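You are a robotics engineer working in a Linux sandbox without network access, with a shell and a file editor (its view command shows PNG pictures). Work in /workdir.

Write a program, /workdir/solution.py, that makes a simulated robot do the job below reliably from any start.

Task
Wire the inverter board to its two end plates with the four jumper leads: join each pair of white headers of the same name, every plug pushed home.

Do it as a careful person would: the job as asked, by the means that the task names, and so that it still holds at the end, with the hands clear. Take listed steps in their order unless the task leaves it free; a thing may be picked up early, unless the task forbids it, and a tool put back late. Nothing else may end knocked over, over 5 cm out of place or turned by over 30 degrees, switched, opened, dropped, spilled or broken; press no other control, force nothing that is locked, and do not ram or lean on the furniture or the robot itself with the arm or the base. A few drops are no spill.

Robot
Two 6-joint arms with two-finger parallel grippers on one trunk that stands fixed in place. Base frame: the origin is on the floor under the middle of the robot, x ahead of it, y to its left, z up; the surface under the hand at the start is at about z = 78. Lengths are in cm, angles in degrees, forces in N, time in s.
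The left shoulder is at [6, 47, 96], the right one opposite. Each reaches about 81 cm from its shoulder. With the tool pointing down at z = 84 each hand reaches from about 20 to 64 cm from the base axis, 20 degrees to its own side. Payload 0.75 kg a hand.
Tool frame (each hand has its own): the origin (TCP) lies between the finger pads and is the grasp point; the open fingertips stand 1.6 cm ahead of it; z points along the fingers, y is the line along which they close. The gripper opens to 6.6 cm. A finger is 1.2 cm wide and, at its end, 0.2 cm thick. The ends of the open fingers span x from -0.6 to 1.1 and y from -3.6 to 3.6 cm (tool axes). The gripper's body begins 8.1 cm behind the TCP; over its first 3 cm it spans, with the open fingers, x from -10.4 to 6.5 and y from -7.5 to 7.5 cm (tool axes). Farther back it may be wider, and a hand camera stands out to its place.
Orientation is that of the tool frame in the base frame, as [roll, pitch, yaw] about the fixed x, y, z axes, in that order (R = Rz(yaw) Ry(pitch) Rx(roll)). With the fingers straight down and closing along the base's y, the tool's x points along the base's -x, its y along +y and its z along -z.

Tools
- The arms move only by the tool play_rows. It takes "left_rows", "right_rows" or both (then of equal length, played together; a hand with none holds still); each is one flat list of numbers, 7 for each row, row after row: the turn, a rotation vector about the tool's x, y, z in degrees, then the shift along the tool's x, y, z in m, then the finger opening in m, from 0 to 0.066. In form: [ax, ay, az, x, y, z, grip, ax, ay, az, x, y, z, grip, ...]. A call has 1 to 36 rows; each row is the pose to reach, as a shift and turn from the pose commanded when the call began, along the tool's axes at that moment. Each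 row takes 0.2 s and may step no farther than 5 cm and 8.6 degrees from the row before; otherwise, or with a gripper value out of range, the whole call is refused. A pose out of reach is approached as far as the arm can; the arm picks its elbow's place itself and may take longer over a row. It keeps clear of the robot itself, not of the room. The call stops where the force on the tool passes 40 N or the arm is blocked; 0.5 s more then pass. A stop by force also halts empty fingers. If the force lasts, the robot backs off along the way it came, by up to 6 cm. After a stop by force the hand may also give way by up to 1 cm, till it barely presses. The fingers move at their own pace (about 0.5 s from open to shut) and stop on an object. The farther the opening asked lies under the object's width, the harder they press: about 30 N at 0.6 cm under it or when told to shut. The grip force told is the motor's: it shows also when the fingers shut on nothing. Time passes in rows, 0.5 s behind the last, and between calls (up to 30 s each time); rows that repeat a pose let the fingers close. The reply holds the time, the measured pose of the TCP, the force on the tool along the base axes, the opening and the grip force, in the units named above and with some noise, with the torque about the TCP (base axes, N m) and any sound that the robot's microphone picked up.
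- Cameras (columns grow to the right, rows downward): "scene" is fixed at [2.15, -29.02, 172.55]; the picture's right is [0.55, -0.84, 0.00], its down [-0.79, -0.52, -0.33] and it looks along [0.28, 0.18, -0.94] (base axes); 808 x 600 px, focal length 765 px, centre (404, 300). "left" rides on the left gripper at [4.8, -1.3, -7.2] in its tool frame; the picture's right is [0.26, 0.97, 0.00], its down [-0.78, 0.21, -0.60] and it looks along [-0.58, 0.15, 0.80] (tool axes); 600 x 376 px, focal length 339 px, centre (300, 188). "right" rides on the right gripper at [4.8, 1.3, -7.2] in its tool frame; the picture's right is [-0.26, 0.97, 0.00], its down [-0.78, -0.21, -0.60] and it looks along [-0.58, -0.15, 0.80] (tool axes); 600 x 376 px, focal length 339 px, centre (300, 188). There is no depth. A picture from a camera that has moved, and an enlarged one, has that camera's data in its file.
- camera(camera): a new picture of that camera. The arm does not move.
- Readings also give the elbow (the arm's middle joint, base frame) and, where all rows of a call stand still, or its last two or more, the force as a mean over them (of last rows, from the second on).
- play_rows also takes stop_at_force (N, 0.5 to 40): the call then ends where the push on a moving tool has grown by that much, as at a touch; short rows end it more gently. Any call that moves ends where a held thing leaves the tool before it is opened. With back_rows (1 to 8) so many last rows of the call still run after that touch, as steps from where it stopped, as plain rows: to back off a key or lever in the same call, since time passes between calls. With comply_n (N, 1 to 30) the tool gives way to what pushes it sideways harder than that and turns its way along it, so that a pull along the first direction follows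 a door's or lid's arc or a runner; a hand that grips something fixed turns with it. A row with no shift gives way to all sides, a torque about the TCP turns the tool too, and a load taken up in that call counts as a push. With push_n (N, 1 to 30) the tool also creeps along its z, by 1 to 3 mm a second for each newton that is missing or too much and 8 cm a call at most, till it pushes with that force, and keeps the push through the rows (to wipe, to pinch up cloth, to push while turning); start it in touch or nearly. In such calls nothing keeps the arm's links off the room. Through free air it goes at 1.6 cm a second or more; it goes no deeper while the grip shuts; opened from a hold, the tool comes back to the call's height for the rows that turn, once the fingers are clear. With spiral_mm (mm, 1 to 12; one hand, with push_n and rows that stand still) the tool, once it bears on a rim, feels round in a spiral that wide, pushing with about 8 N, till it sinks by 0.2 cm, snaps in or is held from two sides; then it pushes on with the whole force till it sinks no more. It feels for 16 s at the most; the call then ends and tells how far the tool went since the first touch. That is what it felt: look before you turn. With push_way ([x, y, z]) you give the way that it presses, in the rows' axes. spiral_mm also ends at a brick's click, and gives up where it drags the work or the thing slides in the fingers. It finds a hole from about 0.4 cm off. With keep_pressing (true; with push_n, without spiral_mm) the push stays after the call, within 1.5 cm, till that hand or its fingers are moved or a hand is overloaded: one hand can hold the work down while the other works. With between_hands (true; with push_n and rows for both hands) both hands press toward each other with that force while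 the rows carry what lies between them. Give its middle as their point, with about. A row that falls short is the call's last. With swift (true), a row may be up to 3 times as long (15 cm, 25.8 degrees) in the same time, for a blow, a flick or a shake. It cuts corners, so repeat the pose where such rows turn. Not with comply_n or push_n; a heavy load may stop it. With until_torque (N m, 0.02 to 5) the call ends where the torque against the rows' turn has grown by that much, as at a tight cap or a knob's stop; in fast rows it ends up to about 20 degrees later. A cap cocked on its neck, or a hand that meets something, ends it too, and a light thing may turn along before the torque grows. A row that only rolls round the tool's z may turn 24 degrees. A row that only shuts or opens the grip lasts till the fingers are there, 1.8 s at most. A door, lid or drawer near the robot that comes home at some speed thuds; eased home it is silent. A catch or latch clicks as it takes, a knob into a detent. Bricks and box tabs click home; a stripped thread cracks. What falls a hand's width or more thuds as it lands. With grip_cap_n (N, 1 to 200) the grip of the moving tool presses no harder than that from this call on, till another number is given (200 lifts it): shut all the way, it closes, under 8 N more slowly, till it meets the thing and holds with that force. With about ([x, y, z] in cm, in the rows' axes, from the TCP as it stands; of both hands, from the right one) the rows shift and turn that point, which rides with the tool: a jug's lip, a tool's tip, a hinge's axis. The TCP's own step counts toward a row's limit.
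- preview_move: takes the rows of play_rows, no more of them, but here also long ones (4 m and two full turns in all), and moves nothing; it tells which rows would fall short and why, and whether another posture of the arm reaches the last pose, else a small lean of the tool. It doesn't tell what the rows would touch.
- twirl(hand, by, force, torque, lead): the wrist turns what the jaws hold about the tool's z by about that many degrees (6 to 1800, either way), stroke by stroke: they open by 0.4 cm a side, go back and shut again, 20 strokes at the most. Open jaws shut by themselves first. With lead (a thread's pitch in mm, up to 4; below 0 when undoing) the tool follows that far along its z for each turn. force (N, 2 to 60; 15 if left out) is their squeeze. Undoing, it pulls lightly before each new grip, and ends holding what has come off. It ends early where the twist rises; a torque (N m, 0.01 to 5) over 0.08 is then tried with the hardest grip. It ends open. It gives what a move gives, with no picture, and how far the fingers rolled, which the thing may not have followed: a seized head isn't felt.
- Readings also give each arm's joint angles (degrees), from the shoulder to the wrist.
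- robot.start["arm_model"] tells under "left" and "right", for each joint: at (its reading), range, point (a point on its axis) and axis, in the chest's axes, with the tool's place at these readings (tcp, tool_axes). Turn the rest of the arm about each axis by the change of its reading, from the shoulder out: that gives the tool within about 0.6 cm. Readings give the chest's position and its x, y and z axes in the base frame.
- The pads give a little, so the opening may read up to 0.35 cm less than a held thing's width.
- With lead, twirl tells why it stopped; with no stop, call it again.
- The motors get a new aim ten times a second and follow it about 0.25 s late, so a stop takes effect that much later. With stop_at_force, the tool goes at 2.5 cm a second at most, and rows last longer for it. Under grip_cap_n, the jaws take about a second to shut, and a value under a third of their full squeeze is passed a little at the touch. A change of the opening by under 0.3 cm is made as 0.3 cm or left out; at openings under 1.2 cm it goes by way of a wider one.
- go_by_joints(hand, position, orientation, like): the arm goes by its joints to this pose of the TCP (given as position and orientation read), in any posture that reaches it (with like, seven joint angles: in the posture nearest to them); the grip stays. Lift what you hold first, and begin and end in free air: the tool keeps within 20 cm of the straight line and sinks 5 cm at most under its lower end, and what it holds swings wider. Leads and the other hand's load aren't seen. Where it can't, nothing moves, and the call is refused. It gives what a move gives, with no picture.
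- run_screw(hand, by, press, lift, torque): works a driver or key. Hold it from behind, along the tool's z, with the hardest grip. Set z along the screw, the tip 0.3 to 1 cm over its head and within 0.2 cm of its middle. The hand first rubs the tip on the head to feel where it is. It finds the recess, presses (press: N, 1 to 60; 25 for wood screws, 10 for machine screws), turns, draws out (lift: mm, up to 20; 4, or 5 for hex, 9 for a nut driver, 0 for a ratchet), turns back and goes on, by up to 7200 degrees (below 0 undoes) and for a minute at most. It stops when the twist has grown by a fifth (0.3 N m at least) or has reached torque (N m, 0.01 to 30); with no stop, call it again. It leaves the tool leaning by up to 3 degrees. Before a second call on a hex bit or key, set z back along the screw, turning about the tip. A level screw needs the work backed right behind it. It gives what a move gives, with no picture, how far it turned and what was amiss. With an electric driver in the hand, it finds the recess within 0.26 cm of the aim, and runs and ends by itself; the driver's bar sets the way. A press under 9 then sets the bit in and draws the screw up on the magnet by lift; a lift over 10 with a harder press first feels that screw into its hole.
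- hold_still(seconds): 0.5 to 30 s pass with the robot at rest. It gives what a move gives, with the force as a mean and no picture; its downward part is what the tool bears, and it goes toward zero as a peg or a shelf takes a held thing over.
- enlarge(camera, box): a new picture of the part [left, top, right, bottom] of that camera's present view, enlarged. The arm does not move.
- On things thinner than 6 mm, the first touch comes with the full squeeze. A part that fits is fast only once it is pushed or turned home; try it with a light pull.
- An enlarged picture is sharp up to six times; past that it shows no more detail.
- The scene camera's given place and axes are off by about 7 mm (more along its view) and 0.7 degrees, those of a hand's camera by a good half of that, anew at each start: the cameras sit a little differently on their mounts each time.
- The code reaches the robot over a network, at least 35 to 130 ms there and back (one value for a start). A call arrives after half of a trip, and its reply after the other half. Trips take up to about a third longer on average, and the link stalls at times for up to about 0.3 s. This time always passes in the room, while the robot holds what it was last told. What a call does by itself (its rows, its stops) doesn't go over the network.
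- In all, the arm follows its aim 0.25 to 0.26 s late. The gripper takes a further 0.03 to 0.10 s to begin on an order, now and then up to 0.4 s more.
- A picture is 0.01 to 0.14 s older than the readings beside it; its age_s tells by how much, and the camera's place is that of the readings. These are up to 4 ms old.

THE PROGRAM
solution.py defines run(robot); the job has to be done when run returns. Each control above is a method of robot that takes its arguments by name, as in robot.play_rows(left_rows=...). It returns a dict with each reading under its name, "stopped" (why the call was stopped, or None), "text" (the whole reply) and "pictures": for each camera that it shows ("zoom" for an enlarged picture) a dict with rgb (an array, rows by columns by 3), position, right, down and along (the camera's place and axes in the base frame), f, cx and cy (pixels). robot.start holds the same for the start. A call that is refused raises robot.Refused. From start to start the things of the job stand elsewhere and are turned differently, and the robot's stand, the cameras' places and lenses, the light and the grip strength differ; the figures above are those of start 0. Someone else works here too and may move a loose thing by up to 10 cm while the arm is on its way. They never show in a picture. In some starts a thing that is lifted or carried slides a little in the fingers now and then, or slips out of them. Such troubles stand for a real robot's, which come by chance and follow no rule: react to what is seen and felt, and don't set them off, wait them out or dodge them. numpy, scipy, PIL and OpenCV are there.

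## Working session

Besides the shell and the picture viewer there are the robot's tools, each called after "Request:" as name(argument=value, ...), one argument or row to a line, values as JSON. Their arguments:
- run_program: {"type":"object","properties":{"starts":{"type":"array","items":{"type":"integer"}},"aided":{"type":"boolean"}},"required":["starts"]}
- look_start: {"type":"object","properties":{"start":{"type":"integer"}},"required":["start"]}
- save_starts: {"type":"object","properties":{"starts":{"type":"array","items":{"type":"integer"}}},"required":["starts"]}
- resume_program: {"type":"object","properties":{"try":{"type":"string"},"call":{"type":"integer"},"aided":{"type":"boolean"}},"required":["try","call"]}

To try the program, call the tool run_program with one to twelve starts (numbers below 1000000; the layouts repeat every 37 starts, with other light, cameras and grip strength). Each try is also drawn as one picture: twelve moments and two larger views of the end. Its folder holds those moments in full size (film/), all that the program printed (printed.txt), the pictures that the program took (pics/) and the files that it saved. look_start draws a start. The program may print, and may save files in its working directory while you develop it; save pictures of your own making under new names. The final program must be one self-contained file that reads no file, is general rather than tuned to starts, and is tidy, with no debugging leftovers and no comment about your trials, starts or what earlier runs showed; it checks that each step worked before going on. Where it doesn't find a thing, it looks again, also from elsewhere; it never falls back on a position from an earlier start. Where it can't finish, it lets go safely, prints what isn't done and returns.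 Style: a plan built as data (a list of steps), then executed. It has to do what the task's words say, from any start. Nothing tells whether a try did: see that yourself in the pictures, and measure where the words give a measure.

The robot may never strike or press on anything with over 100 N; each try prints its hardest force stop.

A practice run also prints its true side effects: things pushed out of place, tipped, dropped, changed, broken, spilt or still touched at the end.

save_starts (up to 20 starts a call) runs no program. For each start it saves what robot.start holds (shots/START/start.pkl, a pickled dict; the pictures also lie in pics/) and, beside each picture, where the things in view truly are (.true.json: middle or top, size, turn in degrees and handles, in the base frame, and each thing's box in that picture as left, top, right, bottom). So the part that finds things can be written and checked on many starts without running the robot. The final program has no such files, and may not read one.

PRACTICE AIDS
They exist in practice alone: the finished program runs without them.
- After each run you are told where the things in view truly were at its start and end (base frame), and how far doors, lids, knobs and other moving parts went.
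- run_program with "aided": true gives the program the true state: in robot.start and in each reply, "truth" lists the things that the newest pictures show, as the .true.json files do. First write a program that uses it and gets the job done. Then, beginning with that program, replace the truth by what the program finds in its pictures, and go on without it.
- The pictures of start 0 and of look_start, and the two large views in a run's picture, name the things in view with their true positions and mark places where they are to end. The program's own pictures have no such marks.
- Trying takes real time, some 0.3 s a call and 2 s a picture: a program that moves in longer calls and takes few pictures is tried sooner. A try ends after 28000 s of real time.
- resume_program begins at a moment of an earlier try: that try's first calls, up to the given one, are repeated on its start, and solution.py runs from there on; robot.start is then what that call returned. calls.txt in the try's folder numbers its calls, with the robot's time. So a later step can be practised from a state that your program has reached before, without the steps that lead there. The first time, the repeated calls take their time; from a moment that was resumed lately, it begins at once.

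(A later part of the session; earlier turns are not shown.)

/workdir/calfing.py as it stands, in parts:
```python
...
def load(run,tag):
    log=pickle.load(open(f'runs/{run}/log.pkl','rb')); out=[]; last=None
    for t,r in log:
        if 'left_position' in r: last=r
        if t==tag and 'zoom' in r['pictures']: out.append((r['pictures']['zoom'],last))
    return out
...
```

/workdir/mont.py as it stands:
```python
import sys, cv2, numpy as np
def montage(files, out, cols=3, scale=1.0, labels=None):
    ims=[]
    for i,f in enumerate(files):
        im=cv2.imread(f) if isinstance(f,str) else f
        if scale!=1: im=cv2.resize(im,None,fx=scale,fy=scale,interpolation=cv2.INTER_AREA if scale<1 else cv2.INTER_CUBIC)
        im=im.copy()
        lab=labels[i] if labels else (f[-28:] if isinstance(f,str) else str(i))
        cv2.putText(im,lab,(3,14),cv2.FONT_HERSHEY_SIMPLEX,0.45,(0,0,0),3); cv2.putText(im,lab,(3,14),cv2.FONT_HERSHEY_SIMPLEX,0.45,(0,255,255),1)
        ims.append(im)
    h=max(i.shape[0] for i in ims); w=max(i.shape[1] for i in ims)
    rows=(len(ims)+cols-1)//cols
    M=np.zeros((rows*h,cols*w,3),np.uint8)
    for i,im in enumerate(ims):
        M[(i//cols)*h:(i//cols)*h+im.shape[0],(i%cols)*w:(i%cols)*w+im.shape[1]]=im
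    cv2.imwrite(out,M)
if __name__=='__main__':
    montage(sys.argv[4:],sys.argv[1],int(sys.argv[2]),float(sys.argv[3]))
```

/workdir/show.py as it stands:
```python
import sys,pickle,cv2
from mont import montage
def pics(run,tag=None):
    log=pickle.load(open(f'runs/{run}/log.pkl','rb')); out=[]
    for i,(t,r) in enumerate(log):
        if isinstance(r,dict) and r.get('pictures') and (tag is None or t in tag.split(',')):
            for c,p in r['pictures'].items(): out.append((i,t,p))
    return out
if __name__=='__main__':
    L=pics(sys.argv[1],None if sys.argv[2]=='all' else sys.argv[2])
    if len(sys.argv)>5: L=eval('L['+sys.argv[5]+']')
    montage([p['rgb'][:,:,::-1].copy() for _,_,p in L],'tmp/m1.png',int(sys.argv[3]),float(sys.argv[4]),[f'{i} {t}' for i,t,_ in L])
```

View /workdir/tmp/m1.png

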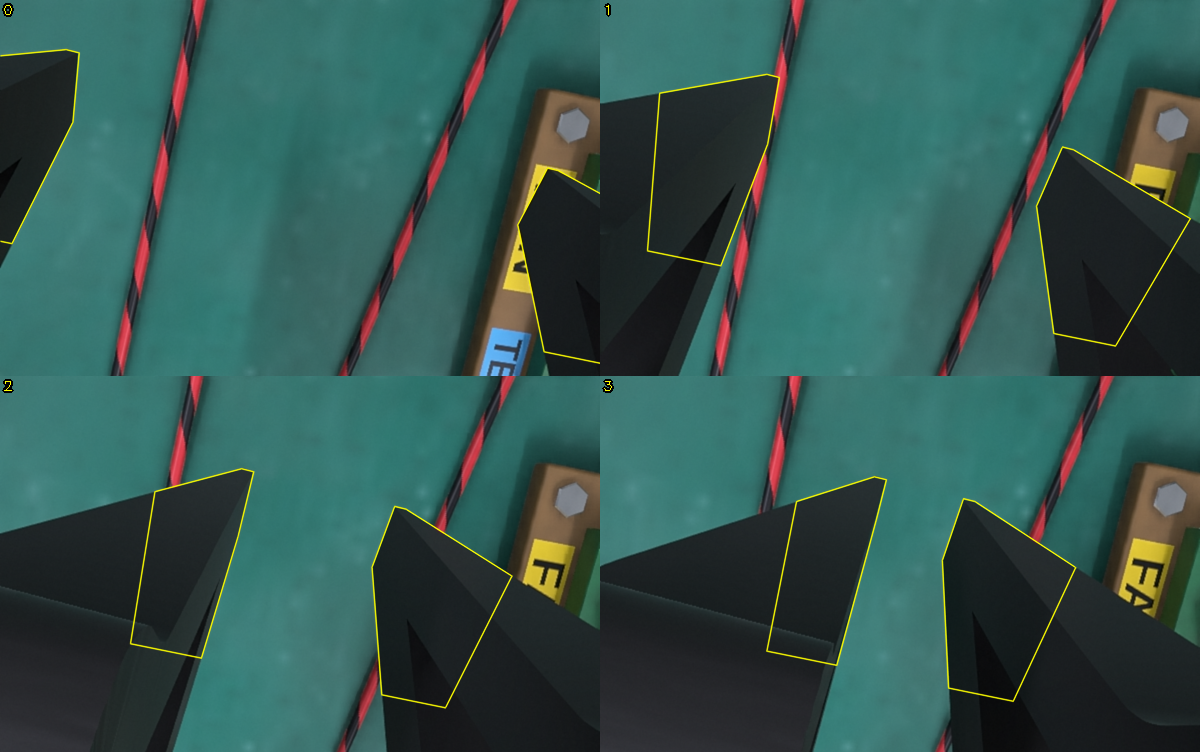

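```bash
mkdir -p /workdir/src; cd /workdir; cat > src/10_base.py <<'EOF'
import itertools

import cv2
import numpy as np
from scipy.spatial.transform import Rotation

X, Y, Z = np.eye(3)
BENCH = 78.0            # height of the bench top
OPEN = 6.6              # widest finger opening


# ---------------------------------------------------------------- geometry

def unit(v):
    v = np.asarray(v, float)
    return v / np.linalg.norm(v, axis=-1, keepdims=True)


def frame(axes=np.eye(3), origin=(0, 0, 0)):
    """A 4x4 pose from its axes (columns) and its origin."""
    T = np.eye(4)
    T[:3, :3], T[:3, 3] = axes, origin
    return T


def shift(v):
    return frame(origin=v)


def turn(axis, degrees):
    return frame(Rotation.from_rotvec(unit(axis) * np.radians(degrees)).as_matrix())


def inverse(T):
    return frame(T[:3, :3].T, -T[:3, :3].T @ T[:3, 3])


def place(T, points):
    return np.asarray(points, float) @ T[:3, :3].T + T[:3, 3]


def rotvec(R):
    return Rotation.from_matrix(R[:3, :3]).as_rotvec()


def nudge(T, step):
    """T moved by step[:3] and turned about its own origin by step[3:] (base axes, radians)."""
    return frame(Rotation.from_rotvec(step[3:6]).as_matrix() @ T[:3, :3], T[:3, 3] + step[:3])


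def offset(A, B):
    """The step that nudges pose A onto pose B."""
    return np.r_[B[:3, 3] - A[:3, 3], rotvec(B[:3, :3] @ A[:3, :3].T)]


def gap(A, B):
    """Distance (cm) and angle (degrees) between two poses."""
    step = offset(A, B)
    return np.linalg.norm(step[:3]), np.degrees(np.linalg.norm(step[3:]))


def axes_from(x, z):
    """Right-handed axes with the given z and an x as near to the given one as may be."""
    z = unit(z)
    y = unit(np.cross(z, x))
    return np.c_[np.cross(y, z), y, z]


class Trouble(Exception):
    """A step did not work."""
EOF
cat > src/20_arm.py <<'EOF'


# ---------------------------------------------------------------- arms

class Chain:
    """Kinematics of one arm, from the robot's own arm model."""
    JOINTS = [0, 1, 3, 4, 5, 6]
    WEIGHT = np.array([1, 1, 1, 15, 15, 15.0])

    def __init__(self, start, side):
        model = start['arm_model'][side]
        chest = frame(np.array(start['chest axes']).T, start['chest position'])
        self.rest = np.radians(model['at'])[self.JOINTS]
        self.limits = np.radians(model['range'])[self.JOINTS]
        self.points = place(chest, model['point'])[self.JOINTS]
        self.axes = unit(np.array(model['axis'])[self.JOINTS] @ chest[:3, :3].T)
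        tool_axes = Rotation.from_matrix(np.array(model['tool_axes']).T).as_matrix()
        self.tool = chest @ frame(tool_axes, model['tcp'])

    def forward(self, q):
        """Tool pose and Jacobian at joint angles q."""
        T, points, axes = np.eye(4), [], []
        turns = Rotation.from_rotvec(self.axes * (q - self.rest)[:, None]).as_matrix()
        for point, axis, R in zip(self.points, self.axes, turns):
            points.append(place(T, point))
            axes.append(T[:3, :3] @ axis)
            T = T @ frame(R, point - R @ point)
        T = T @ self.tool
        return T, np.vstack([np.cross(axes, T[:3, 3] - np.array(points)).T, np.transpose(axes)])

    def pose(self, q):
        return self.forward(q)[0]

    def solve(self, T, q):
        """Joint angles near q that give tool pose T, or None."""
        for _ in range(40):
            now, J = self.forward(q)
            error, J = offset(now, T) * self.WEIGHT, J * self.WEIGHT[:, None]
            if np.linalg.norm(error) < 1e-3:
                return q
            step = np.linalg.solve(J.T @ J + 0.05 * np.eye(6), J.T @ error)
            q = q + step / max(1.0, np.abs(step).max() / 0.4)
        return None

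    def margin(self, q):
        """Degrees left to the nearest joint limit."""
        return np.degrees(np.minimum(q - self.limits[:, 0], self.limits[:, 1] - q).min())
EOF
cat > exp.py <<'EOF'
import pickle
np.set_printoptions(precision=2,suppress=True,linewidth=200)
def tool(d,u,a):
    a=np.radians(a); z=-np.cos(a)*u+np.sin(a)*d; x=np.sin(a)*u+np.cos(a)*d
    return np.c_[x,np.cross(z,x),z]
def run(robot):
    h='left'; K=Chain(robot.start,h); rep=robot.start
    def read(rep): return frame(Rotation.from_euler('xyz',rep[h+'_orientation'],degrees=True).as_matrix(),rep[h+'_position'])
    aim=K.rest.copy(); data=[]
    def play(qs,tag):
        nonlocal aim
        A=inverse(K.pose(aim)); rows=[]
        for q in qs:
            D=A@K.pose(q); rows+=list(np.degrees(rotvec(D)))+list(D[:3,3]/100)+[0.066]
        rep=robot.play_rows(left_rows=[float(x) for x in rows]); aim=qs[-1]
        data.append((tag,aim.copy(),read(rep),rep['left_joint angles']))
        return rep
    q0=K.solve(frame(tool(-Z,-X,40),[38,5,88]),K.rest)
    play(list(np.linspace(aim,q0,20)[1:]),'go')
    rng=np.random.default_rng(0)
    back=np.radians([1.0,-2.5,-1.5,2.0,2.0,2.5])
    for tag,mk in (('A',lambda q:[q+back,q+back,q+back*0.5,q]),('B',lambda q:[q+back,q+back,q+back*0.75,q+back*0.5,q+back*0.25,q]),('C',lambda q:[q+back,q+back,q]),
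                   ('D',lambda q:[q+back*k for k in (1,1,-0.55,-0.55,0.3,0.3,-0.15,0,0)])):
        for i in range(12):
            play(mk(q0+np.radians(rng.normal(0,0.15,6))),tag)
    pickle.dump(data,open('ident.pkl','wb'))
EOF
cat src/10_base.py src/20_arm.py exp.py > solution.py
```

```text
(no output)
```

Request:
run_program(
  starts=[0],
)

```text
start 0: the program crashed; ended at 56 s after 38 calls; force stops 0; side effects: none; picture: runs/009_start0/film.png
truly, at the start (base frame, cm): jumper lead middle [28.3, 3.2, 78.2]; white jumper plug middle [27.5, 13.7, 78.4], turned -176.0 degrees; white jumper plug middle [29.1, -7.2, 78.4], turned 4.0 degrees; jumper lead middle [31.2, -34.7, 78.2]; white jumper plug middle [28.7, -24.5, 78.4], turned -167.0 degrees; white jumper plug middle [33.6, -44.9, 78.4], turned 13.0 degrees; jumper lead middle [30.4, -0.9, 78.2]; white jumper plug middle [29.8, 9.6, 78.4], turned -177.0 degrees; white jumper plug middle [31.0, -11.4, 78.4], turned 3.0 degrees; jumper lead middle [32.4, -29.9, 78.2]; white jumper plug middle [30.0, -19.7, 78.4], turned -167.0 degrees; white jumper plug middle [34.8, -40.1, 78.4], turned 13.0 degrees; wiring chart middle [53.1, -3.5, 84.2], turned -90.0 degrees; fan plate of the leaning inverter of the left stac middle [61.4, 1.1, 79.8], turned -90.0 degrees; ink pad middle [59.0, 13.8, 78.8], turned -90.0 degrees; fan rotor of the leaning inverter of the left stac middle [62.7, 1.1, 80.4], turned to 0.0 degrees (shut 0.0, open 360.0)
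truly, at the end (base frame, cm): jumper lead middle [28.3, 3.2, 78.2]; white jumper plug middle [29.1, -7.2, 78.4], turned 4.0 degrees; jumper lead middle [31.2, -34.7, 78.2]; white jumper plug middle [28.7, -24.5, 78.4], turned -167.0 degrees; white jumper plug middle [33.6, -44.9, 78.4], turned 13.0 degrees; jumper lead middle [30.4, -0.9, 78.2]; white jumper plug middle [31.0, -11.4, 78.4], turned 3.0 degrees; jumper lead middle [32.4, -29.9, 78.2]; white jumper plug middle [30.0, -19.7, 78.4], turned -167.0 degrees; white jumper plug middle [34.8, -40.1, 78.4], turned 13.0 degrees; wiring chart middle [53.1, -3.5, 84.2], turned -90.0 degrees; ink pad middle [59.0, 13.8, 78.8], turned -90.0 degrees; fan plate of the leaning inverter of the left stac middle [61.4, 1.1, 79.8], turned -90.0 degrees; fan rotor of the leaning inverter of the left stac middle [62.7, 1.1, 80.4], turned to 0.0 degrees (shut 0.0, open 360.0); black battery cable middle [64.8, 3.7, 81.1]; red battery cable middle [64.1, -4.0, 82.4]
truly, parts that move: fan rotor of the leaning inverter of the left stac turns from 0 (shut) to 360 (open) degrees: 0 at the start, 0 to 0 on the way, 0 at the end
Traceback (most recent call last):
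  File "solution.py", line 142, in run
    play(mk(q0+np.radians(rng.normal(0,0.15,6))),tag)
    ~~~~^^^^^^^^^^^^^^^^^^^^^^^^^^^^^^^^^^^^^^^^^^^^^
  File "solution.py", line 132, in play
    rep=robot.play_rows(left_rows=[float(x) for x in rows]); aim=qs[-1]
Refused: row 3 steps farther than a row can; nothing moved
```

```bash
cd /workdir; cat > an1.py <<'EOF'
exec(open('src/10_base.py').read()); exec(open('src/20_arm.py').read())
import sys,pickle
np.set_printoptions(precision=2,suppress=True,linewidth=200,floatmode='fixed')
run=sys.argv[1]; st=pickle.load(open(f'shots/{sys.argv[2]}/start.pkl','rb'))
K=Chain(st,'left')
data=pickle.load(open(f'runs/{run}/ident.pkl','rb'))
for T in 'ABCD':
    E=[]
    for tag,q,M,j in data:
        if tag!=T: continue
        qm=K.solve(M,q); E.append(np.r_[np.degrees(q-qm),(M-K.pose(q))[:3,3]])
    E=np.array(E[1:]); print(T,'mean',E.mean(0),'std',E.std(0))
EOF
python3 an1.py 009_start0 0
```

```text
Traceback (most recent call last):
  File "/workdir/an1.py", line 6, in <module>
    data=pickle.load(open(f'runs/{run}/ident.pkl','rb'))
                     ~~~~^^^^^^^^^^^^^^^^^^^^^^^^^^^^^^
FileNotFoundError: [Errno 2] No such file or directory: 'runs/009_start0/ident.pkl'
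```

```bash
cd /workdir; sed -i 's/for k in (1,1,-0.55,-0.55,0.3,0.3,-0.15,0,0)/for k in (0.7,0.7,-0.45,-0.45,0.3,0.3,-0.15,0,0)/; s/back=np.radians(\[1.0,-2.5,-1.5,2.0,2.0,2.5\])/back=np.radians([1.0,-2.5,1.5,2.0,2.0,2.5])*0.9/' exp.py; cat src/10_base.py src/20_arm.py exp.py > solution.py
```

```text
(no output)
```

Request:
run_program(
  starts=[0],
)

```text
start 0: the program ran to its end; ended at 85 s after 49 calls; force stops 0; side effects: none; picture: runs/010_start0/film.png
truly, at the start (base frame, cm): jumper lead middle [28.3, 3.2, 78.2]; white jumper plug middle [27.5, 13.7, 78.4], turned -176.0 degrees; white jumper plug middle [29.1, -7.2, 78.4], turned 4.0 degrees; jumper lead middle [31.2, -34.7, 78.2]; white jumper plug middle [28.7, -24.5, 78.4], turned -167.0 degrees; white jumper plug middle [33.6, -44.9, 78.4], turned 13.0 degrees; jumper lead middle [30.4, -0.9, 78.2]; white jumper plug middle [29.8, 9.6, 78.4], turned -177.0 degrees; white jumper plug middle [31.0, -11.4, 78.4], turned 3.0 degrees; jumper lead middle [32.4, -29.9, 78.2]; white jumper plug middle [30.0, -19.7, 78.4], turned -167.0 degrees; white jumper plug middle [34.8, -40.1, 78.4], turned 13.0 degrees; wiring chart middle [53.1, -3.5, 84.2], turned -90.0 degrees; fan plate of the leaning inverter of the left stac middle [61.4, 1.1, 79.8], turned -90.0 degrees; ink pad middle [59.0, 13.8, 78.8], turned -90.0 degrees; fan rotor of the leaning inverter of the left stac middle [62.7, 1.1, 80.4], turned to 0.0 degrees (shut 0.0, open 360.0)
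truly, at the end (base frame, cm): jumper lead middle [28.3, 3.2, 78.2]; white jumper plug middle [29.1, -7.2, 78.4], turned 4.0 degrees; jumper lead middle [31.2, -34.7, 78.2]; white jumper plug middle [28.7, -24.5, 78.4], turned -167.0 degrees; white jumper plug middle [33.6, -44.9, 78.4], turned 13.0 degrees; jumper lead middle [30.4, -0.9, 78.2]; white jumper plug middle [31.0, -11.4, 78.4], turned 3.0 degrees; jumper lead middle [32.4, -29.9, 78.2]; white jumper plug middle [30.0, -19.7, 78.4], turned -167.0 degrees; white jumper plug middle [34.8, -40.1, 78.4], turned 13.0 degrees; wiring chart middle [53.1, -3.5, 84.2], turned -90.0 degrees; ink pad middle [59.0, 13.8, 78.8], turned -90.0 degrees; fan plate of the leaning inverter of the left stac middle [61.4, 1.1, 79.8], turned -90.0 degrees; fan rotor of the leaning inverter of the left stac middle [62.7, 1.1, 80.4], turned to 0.0 degrees (shut 0.0, open 360.0); black battery cable middle [64.8, 3.7, 81.1]; red battery cable middle [64.1, -4.0, 82.4]
truly, parts that move: fan rotor of the leaning inverter of the left stac turns from 0 (shut) to 360 (open) degrees: 0 at the start, 0 to 0 on the way, 0 at the end
```

```bash
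cd /workdir; python3 an1.py 010_start0 0
```

```text
A mean [-0.15  0.74 -0.60  0.07 -0.28 -0.54 -0.16  0.20  0.38] std [0.05 0.14 0.30 0.18 0.17 0.31 0.05 0.10 0.05]
B mean [-0.17  0.65 -0.37 -0.09 -0.32 -0.33 -0.16  0.12  0.39] std [0.07 0.07 0.17 0.17 0.12 0.22 0.05 0.07 0.04]
C mean [-0.15  0.65 -0.33 -0.33 -0.42 -0.16 -0.17  0.16  0.37] std [0.13 0.12 0.20 0.16 0.21 0.15 0.10 0.07 0.09]
D mean [-0.08 -0.37 -0.10  0.16 -0.03 -0.31 -0.07  0.05 -0.35] std [0.07 0.16 0.21 0.12 0.11 0.14 0.06 0.10 0.13]
```

```bash
cd /workdir; cat >> src/20_arm.py <<'EOF'

    def posture(self, T):
        """The usual posture (elbow up, wrist not flipped) for tool pose T, or None."""
        wrist = place(T, [0, 0, -20]) - self.points[0]
        heading = np.arctan2(wrist[1], wrist[0]) * self.axes[0, 2]
        for roll in (0.0, -1.5, 1.5):
            q = self.solve(T, np.array([heading, 0.6, 1.6, roll, 1.0, 0.0]))
            if q is None:
                continue
            q = (q + np.pi) % (2 * np.pi) - np.pi
            if q[4] < 0:
                q[3:] = (np.array([q[3] + np.pi, -q[4], q[5] + np.pi]) + np.pi) % (2 * np.pi) - np.pi
            if self.margin(q) > 0:
                return q
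        return None

    def carry(self, q, point, target):
        """q with its first three joints changed so that a point of the tool lies at target."""
        q = q.copy()
        for _ in range(20):
            T, J = self.forward(q)
            lever = T[:3, :3] @ point
            error = target - T[:3, 3] - lever
            if np.linalg.norm(error) < 1e-3:
                break
            J = J[:3, :3] + np.cross(J[3:, :3].T, lever).T
            q[:3] += np.linalg.solve(J.T @ J + 0.5 * np.eye(3), J.T @ error)
        return q


class Arm:
    """One arm: its readings, and moves that allow for its soft, sticky joints."""
    TRAIL = np.radians([0.18, 0.7, 0.4, 0.2, 0.3, 0.3])     # how far a joint stops short of its aim
    TIP = np.array([0.25, 0.0, 1.3])                        # the point that paths are laid out for

    def __init__(self, robot, side):
        self.robot, self.side = robot, side
        self.sign = 1 if side == 'left' else -1
        self.chain = Chain(robot.start, side)
        self.aim = None
        self.read(robot.start)
        self.grip = min(self.width, OPEN)

    def read(self, reply):
        """Take over the readings of a reply, and keep the aim within reach of them."""
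        side = self.side
        self.reply = reply
        self.pose = frame(Rotation.from_euler('xyz', reply[side + '_orientation'], degrees=True).as_matrix(),
                          reply[side + '_position'])
        self.width = reply[side + '_grip_width']
        self.force = np.array(reply[side + '_contact_force'])
        rough = np.radians(reply[side + '_joint angles'])[Chain.JOINTS]
        fine = self.chain.solve(self.pose, rough)
        self.q = fine if fine is not None and np.abs(fine - rough).max() < 0.02 else rough
        if self.aim is None:
            self.aim = self.q.copy()
        return reply

    def play(self, path, grip=None, **options):
        """Run through a list of joint aims."""
        if grip is not None:
            self.grip = grip
        for first in range(0, len(path), 36):
            part = path[first:first + 36]
            back = inverse(self.chain.pose(self.aim))
            rows = []
            for q in part:
                step = back @ self.chain.pose(q)
                rows += [*np.degrees(rotvec(step)), *step[:3, 3] / 100, self.grip / 100]
            reply = self.read(self.robot.play_rows(**{self.side + '_rows': [float(v) for v in rows]}, **options))
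            self.aim = part[-1].copy()
            if reply['stopped'] or 'push_n' in options or 'comply_n' in options:
                self.aim = self.q.copy()
                break
        return reply

    def spaced(self, path, pace):
        """A path from the present aim, cut into rows of at most pace cm."""
        rows, last = [], self.aim
        for q in path:
            distance, angle = gap(self.chain.pose(last), self.chain.pose(q))
            count = int(np.ceil(max(distance / pace, angle / min(7.0, 4 * pace),
                                    np.degrees(np.abs(q - last).max()) / 10, 1e-6)))
            rows += list(np.linspace(last, q, count + 1)[1:])
            last = q
        return rows

    def leading(self, q, since):
        """The aim that brings the joints to q when they come from since."""
        return q + self.TRAIL * np.clip((q - since) / np.radians(0.3), -1, 1)

    def route(self, via, q_end):
        """Joint path on which the fingertips follow the points via, then go to posture q_end."""
        points = np.array([place(self.pose, self.TIP), *via, place(self.chain.pose(q_end), self.TIP)])
        lengths = np.r_[0, np.cumsum(np.linalg.norm(np.diff(points, axis=0), axis=1) + 1e-3)]
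        count = int(max(lengths[-1] / 2.5, np.degrees(np.abs(q_end - self.q).max()) / 6)) + 1
        path = []
        for share in np.linspace(0, 1, count + 1)[1:-1]:
            target = [np.interp(share * lengths[-1], lengths, column) for column in points.T]
            path.append(self.chain.carry(self.q + share * (q_end - self.q), self.TIP, target))
        return path + [q_end]

    def go(self, T, via=(), grip=None, pace=3.0, **options):
        """Move the tool to pose T; the wrist turns evenly on the way."""
        near = gap(self.pose, T)[1] < 15
        q_end = self.chain.solve(T, self.q) if near else self.chain.posture(T)
        if q_end is None or self.chain.margin(q_end) < 1:
            raise Trouble(f'the {self.side} hand cannot reach {np.round(T[:3, 3], 1)}')
        path = self.route(via, q_end)
        path[-1] = self.leading(q_end, path[-2] if len(path) > 1 else self.q)
        return self.play(self.spaced(path, pace), grip, **options)

    def set_grip(self, width, **options):
        return self.play([self.aim] * 3, width, **options)
EOF
cat > src/90_dev.py <<'EOF'


# ================= dev only
import pickle, time, traceback
np.set_printoptions(precision=2, suppress=True, linewidth=200)
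LOG = []
def note(tag, **kw): LOG.append((tag, kw))
class Spy:
    def __init__(s, robot):
        s._r = robot; s.start = robot.start; s.Refused = robot.Refused; s.n = 0; s.tag = ''
        LOG.append(('start', dict(robot.start)))
    def __getattr__(s, name):
        f = getattr(s._r, name)
        def call(**kw):
            r = f(**kw); s.n += 1
            d = {k: v for k, v in r.items() if k != 'truth'}
            d['call'] = s.n; d['name'] = name; d['args'] = {k: v for k, v in kw.items()}
            if 'truth' in r: d['truth'] = [t for t in r['truth'] if 'jumper' in t['name']]
            LOG.append((s.tag or name, d))
            return r
        return call
def dev(body):
    def run(robot):
        spy = Spy(robot)
        try:
            body(spy)
        except Exception:
            traceback.print_exc()
        finally:
            pickle.dump(LOG, open('log.pkl', 'wb'))
    return run
def tool(d, u, a):
    a = np.radians(a); z = -np.cos(a) * u + np.sin(a) * d; x = np.sin(a) * u + np.cos(a) * d
    return np.c_[x, np.cross(z, x), z]
EOF
cat > exp.py <<'EOF'
@dev
def run(robot):
    L,R=Arm(robot,'left'),Arm(robot,'right')
    for a,o in ((L,R),(R,L)):
        o.go(frame(tool(-X,Z,0),[28,o.sign*38,106]))
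        robot.tag='s1'+a.side[0]
        a.go(frame(tool(-X,Z,0),[38,a.sign*8-2,102])); robot.camera(camera=a.side)
        robot.tag='s2'+a.side[0]
        a.go(frame(tool(-X,Z,20),[40,a.sign*14-2,97])); robot.camera(camera=a.side)
EOF
cat src/10_base.py src/20_arm.py src/90_dev.py exp.py > solution.py
```

```text
(no output)
```

Request:
run_program(
  starts=[4,12,19,24],
)

```text
start 4: the program ran to its end; ended at 12 s after 10 calls; force stops 0; side effects: none; picture: runs/011_start4/film.png
truly, at the start (base frame, cm): jumper lead middle [42.8, -4.6, 78.2]; white jumper plug middle [44.8, 5.6, 78.4], turned 169.0 degrees; white jumper plug middle [40.7, -14.9, 78.4], turned -11.0 degrees; jumper lead middle [44.8, -27.2, 78.2]; white jumper plug middle [45.2, -16.7, 78.4], turned 178.0 degrees; white jumper plug middle [44.4, -37.6, 78.4], turned -2.0 degrees; jumper lead middle [48.2, 0.3, 78.2]; white jumper plug middle [47.9, 10.8, 78.4], turned -179.0 degrees; white jumper plug middle [48.5, -10.2, 78.4], turned 1.0 degrees; jumper lead middle [49.7, -31.1, 78.2]; white jumper plug middle [46.1, -21.2, 78.4], turned -160.0 degrees; white jumper plug middle [53.3, -40.9, 78.4], turned 20.0 degrees; wiring chart middle [68.1, -3.5, 84.2], turned -90.0 degrees; route card middle [68.8, -23.0, 78.1], turned -87.0 degrees; ink pad middle [74.0, 13.8, 78.8], turned -90.0 degrees
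truly, at the end (base frame, cm): jumper lead middle [42.8, -4.6, 78.2]; white jumper plug middle [44.8, 5.6, 78.4], turned 169.0 degrees; white jumper plug middle [40.7, -14.9, 78.4], turned -11.0 degrees; jumper lead middle [44.8, -27.2, 78.2]; white jumper plug middle [45.2, -16.7, 78.4], turned 178.0 degrees; white jumper plug middle [44.4, -37.6, 78.4], turned -2.0 degrees; jumper lead middle [48.2, 0.3, 78.2]; white jumper plug middle [47.9, 10.8, 78.4], turned -179.0 degrees; white jumper plug middle [48.5, -10.2, 78.4], turned 1.0 degrees; jumper lead middle [49.7, -31.1, 78.2]; white jumper plug middle [46.1, -21.2, 78.4], turned -160.0 degrees; wiring chart middle [68.1, -3.5, 84.2], turned -90.0 degrees; route card middle [68.8, -23.0, 78.1], turned -87.0 degrees; fan plate of the flat inverter of the left stack middle [77.2, -10.2, 79.8], turned -90.0 degrees; fan rotor of the flat inverter of the left stack middle [78.5, -10.2, 80.4], turned to 0.0 degrees (shut 0.0, open 360.0); red battery cable middle [79.7, -14.5, 81.0]
truly, parts that move: fan rotor of the leaning inverter of the left stac turns from 0 (shut) to 360 (open) degrees: 0 at the start, 0 to 0 on the way, 0 at the end; fan rotor of the flat inverter of the left stack turns from 0 (shut) to 360 (open) degrees: 0 at the start, 0 to 0 on the way, 0 at the end

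start 12: the program ran to its end; ended at 14 s after 10 calls; force stops 0; side effects: none; picture: runs/011_start12/film.png
truly, at the start (base frame, cm): jumper lead middle [39.0, 17.9, 78.2]; white jumper plug middle [38.1, 28.3, 78.4], turned -175.0 degrees; white jumper plug middle [39.9, 7.4, 78.4], turned 5.0 degrees; jumper lead middle [43.5, -17.8, 78.3]; white jumper plug middle [37.7, -9.1, 78.7], turned -146.0 degrees; white jumper plug middle [49.3, -26.5, 78.4], turned 34.0 degrees; jumper lead middle [42.6, 18.8, 78.2]; white jumper plug middle [41.8, 29.3, 78.4], turned -176.0 degrees; white jumper plug middle [43.4, 8.4, 78.4], turned 4.0 degrees; jumper lead middle [37.3, -9.6, 78.2]; white jumper plug middle [38.6, 0.8, 78.4], turned 173.0 degrees; white jumper plug middle [36.0, -20.0, 78.4], turned -7.0 degrees; wiring chart middle [63.1, 11.5, 84.2], turned -90.0 degrees; route card middle [63.8, -8.0, 78.1], turned -87.0 degrees; terminal knob middle [67.8, 18.4, 79.1], turned -90.0 degrees
truly, at the end (base frame, cm): jumper lead middle [39.0, 17.9, 78.2]; white jumper plug middle [38.1, 28.3, 78.4], turned -175.0 degrees; white jumper plug middle [39.9, 7.4, 78.4], turned 5.0 degrees; jumper lead middle [43.5, -17.8, 78.3]; white jumper plug middle [37.7, -9.1, 78.7], turned -146.0 degrees; white jumper plug middle [49.3, -26.5, 78.4], turned 34.0 degrees; jumper lead middle [42.6, 18.8, 78.2]; white jumper plug middle [41.8, 29.3, 78.4], turned -176.0 degrees; white jumper plug middle [43.4, 8.4, 78.4], turned 4.0 degrees; jumper lead middle [37.3, -9.6, 78.2]; white jumper plug middle [38.6, 0.8, 78.4], turned 173.0 degrees; white jumper plug middle [36.0, -20.0, 78.4], turned -7.0 degrees; route card middle [63.8, -8.0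, 78.1], turned -87.0 degrees; red rocker switch of the inverter in work middle [71.8, -23.3, 79.8], turned to -11.0 degrees (shut -11.0, open 11.0); wiring chart middle [63.1, 11.5, 84.2], turned -90.0 degrees; outlet plate of the inverter in work middle [73.8, -26.5, 79.1], turned 90.0 degrees
truly, parts that move: red rocker switch of the inverter in work turns from -11 (shut) to 11 (open) degrees: -11 at the start, -11 to -11 on the way, -11 at the end

start 19: the program ran to its end; ended at 15 s after 10 calls; force stops 0; side effects: none; picture: runs/011_start19/film.png
truly, at the start (base frame, cm): jumper lead middle [44.2, 24.5, 78.3]; white jumper plug middle [49.6, 33.5, 78.4], turned 147.0 degrees; white jumper plug middle [39.0, 15.4, 78.6], turned -30.0 degrees; jumper lead middle [36.3, -6.9, 78.2]; white jumper plug middle [37.3, 3.5, 78.4], turned 175.0 degrees; white jumper plug middle [35.4, -17.3, 78.4], turned -5.0 degrees; jumper lead middle [38.8, 17.8, 78.2]; white jumper plug middle [40.1, 28.2, 78.4], turned 173.0 degrees; white jumper plug middle [37.6, 7.4, 78.4], turned -7.0 degrees; jumper lead middle [45.0, -9.1, 78.2]; white jumper plug middle [43.7, 1.3, 78.4], turned -172.0 degrees; white jumper plug middle [46.4, -19.4, 78.4], turned 8.0 degrees; wiring chart middle [63.1, 16.5, 84.2], turned -90.0 degrees; route card middle [63.8, -3.0, 78.1], turned -87.0 degrees; terminal knob middle [67.8, 23.4, 79.1], turned -90.0 degrees; terminal knob middle [68.5, 7.4, 79.1], turned -90.0 degrees
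truly, at the end (base frame, cm): jumper lead middle [44.2, 24.5, 78.3]; white jumper plug middle [49.6, 33.5, 78.4], turned 147.0 degrees; white jumper plug middle [39.0, 15.4, 78.6], turned -30.0 degrees; jumper lead middle [36.3, -6.9, 78.2]; white jumper plug middle [37.3, 3.5, 78.4], turned 175.0 degrees; white jumper plug middle [35.4, -17.3, 78.4], turned -5.0 degrees; jumper lead middle [38.8, 17.8, 78.2]; white jumper plug middle [40.1, 28.2, 78.4], turned 173.0 degrees; white jumper plug middle [37.6, 7.4, 78.4], turned -7.0 degrees; jumper lead middle [45.0, -9.1, 78.2]; white jumper plug middle [43.7, 1.3, 78.4], turned -172.0 degrees; white jumper plug middle [46.4, -19.4, 78.4], turned 8.0 degrees; route card middle [63.8, -3.0, 78.1], turned -87.0 degrees; outlet plate of the inverter in work middle [73.8, -21.5, 79.1], turned 90.0 degrees; wiring chart middle [63.1, 16.5, 84.2], turned -90.0 degrees; red battery cable middle [81.5, -7.2, 82.9]
truly, parts that move: red rocker switch of the inverter in work turns from -11 (shut) to 11 (open) degrees: -11 at the start, -11 to -11 on the way, -11 at the end

start 24: the program ran to its end; ended at 12 s after 10 calls; force stops 0; side effects: none; picture: runs/011_start24/film.png
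truly, at the start (base frame, cm): jumper lead middle [31.0, 8.9, 78.2]; white jumper plug middle [37.5, 16.9, 78.4], turned 151.0 degrees; white jumper plug middle [22.4, 3.1, 78.4], turned -66.0 degrees; jumper lead middle [29.2, -28.0, 78.2]; white jumper plug middle [26.2, -17.9, 78.4], turned -164.0 degrees; white jumper plug middle [32.1, -38.0, 78.4], turned 16.0 degrees; jumper lead middle [32.5, 3.0, 78.3]; white jumper plug middle [31.1, 13.3, 78.4], turned -165.0 degrees; white jumper plug middle [32.1, -7.4, 78.4], turned -7.0 degrees; jumper lead middle [34.9, -23.4, 78.2]; white jumper plug middle [33.6, -13.0, 78.4], turned -173.0 degrees; white jumper plug middle [36.3, -33.8, 78.4], turned 7.0 degrees; wiring chart middle [53.1, 1.5, 84.2], turned -90.0 degrees; terminal knob middle [57.7, 8.5, 79.1], turned -90.0 degrees; terminal knob middle [57.7, 3.7, 79.1], turned -90.0 degrees; route card middle [53.8, -18.0, 78.1], turned -87.0 degrees
truly, at the end (base frame, cm): jumper lead middle [31.0, 8.9, 78.2]; white jumper plug middle [37.5, 16.9, 78.4], turned 151.0 degrees; white jumper plug middle [22.4, 3.1, 78.4], turned -66.0 degrees; jumper lead middle [29.2, -28.0, 78.2]; white jumper plug middle [26.2, -17.9, 78.4], turned -164.0 degrees; white jumper plug middle [32.1, -38.0, 78.4], turned 16.0 degrees; jumper lead middle [32.5, 3.0, 78.3]; white jumper plug middle [31.1, 13.3, 78.4], turned -165.0 degrees; white jumper plug middle [32.1, -7.4, 78.4], turned -7.0 degrees; jumper lead middle [34.9, -23.4, 78.2]; white jumper plug middle [33.6, -13.0, 78.4], turned -173.0 degrees; white jumper plug middle [36.3, -33.8, 78.4], turned 7.0 degrees; route card middle [53.8, -18.0, 78.1], turned -87.0 degrees; wiring chart middle [53.1, 1.5, 84.2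], turned -90.0 degrees; terminal knob middle [58.5, -7.6, 79.1], turned -90.0 degrees; fan plate of the flat inverter of the left stack middle [62.2, -5.2, 79.8], turned -90.0 degrees
truly, parts that move: red rocker switch of the inverter in work turns from -11 (shut) to 11 (open) degrees: -11 at the start, -11 to -11 on the way, -11 at the end
```

```bash
cd /workdir; python3 - <<'EOF'
from show import *
ims=[];lab=[]
for s in (4,12,19,24):
    for i,t,p in pics(f'011_start{s}','s1l,s2l,s2r'): ims.append(p['rgb'][:,:,::-1].copy()); lab.append(f'{s} {t}')
montage(ims,'tmp/m1.png',3,1,lab)
EOF
```

```text
(no output)
```

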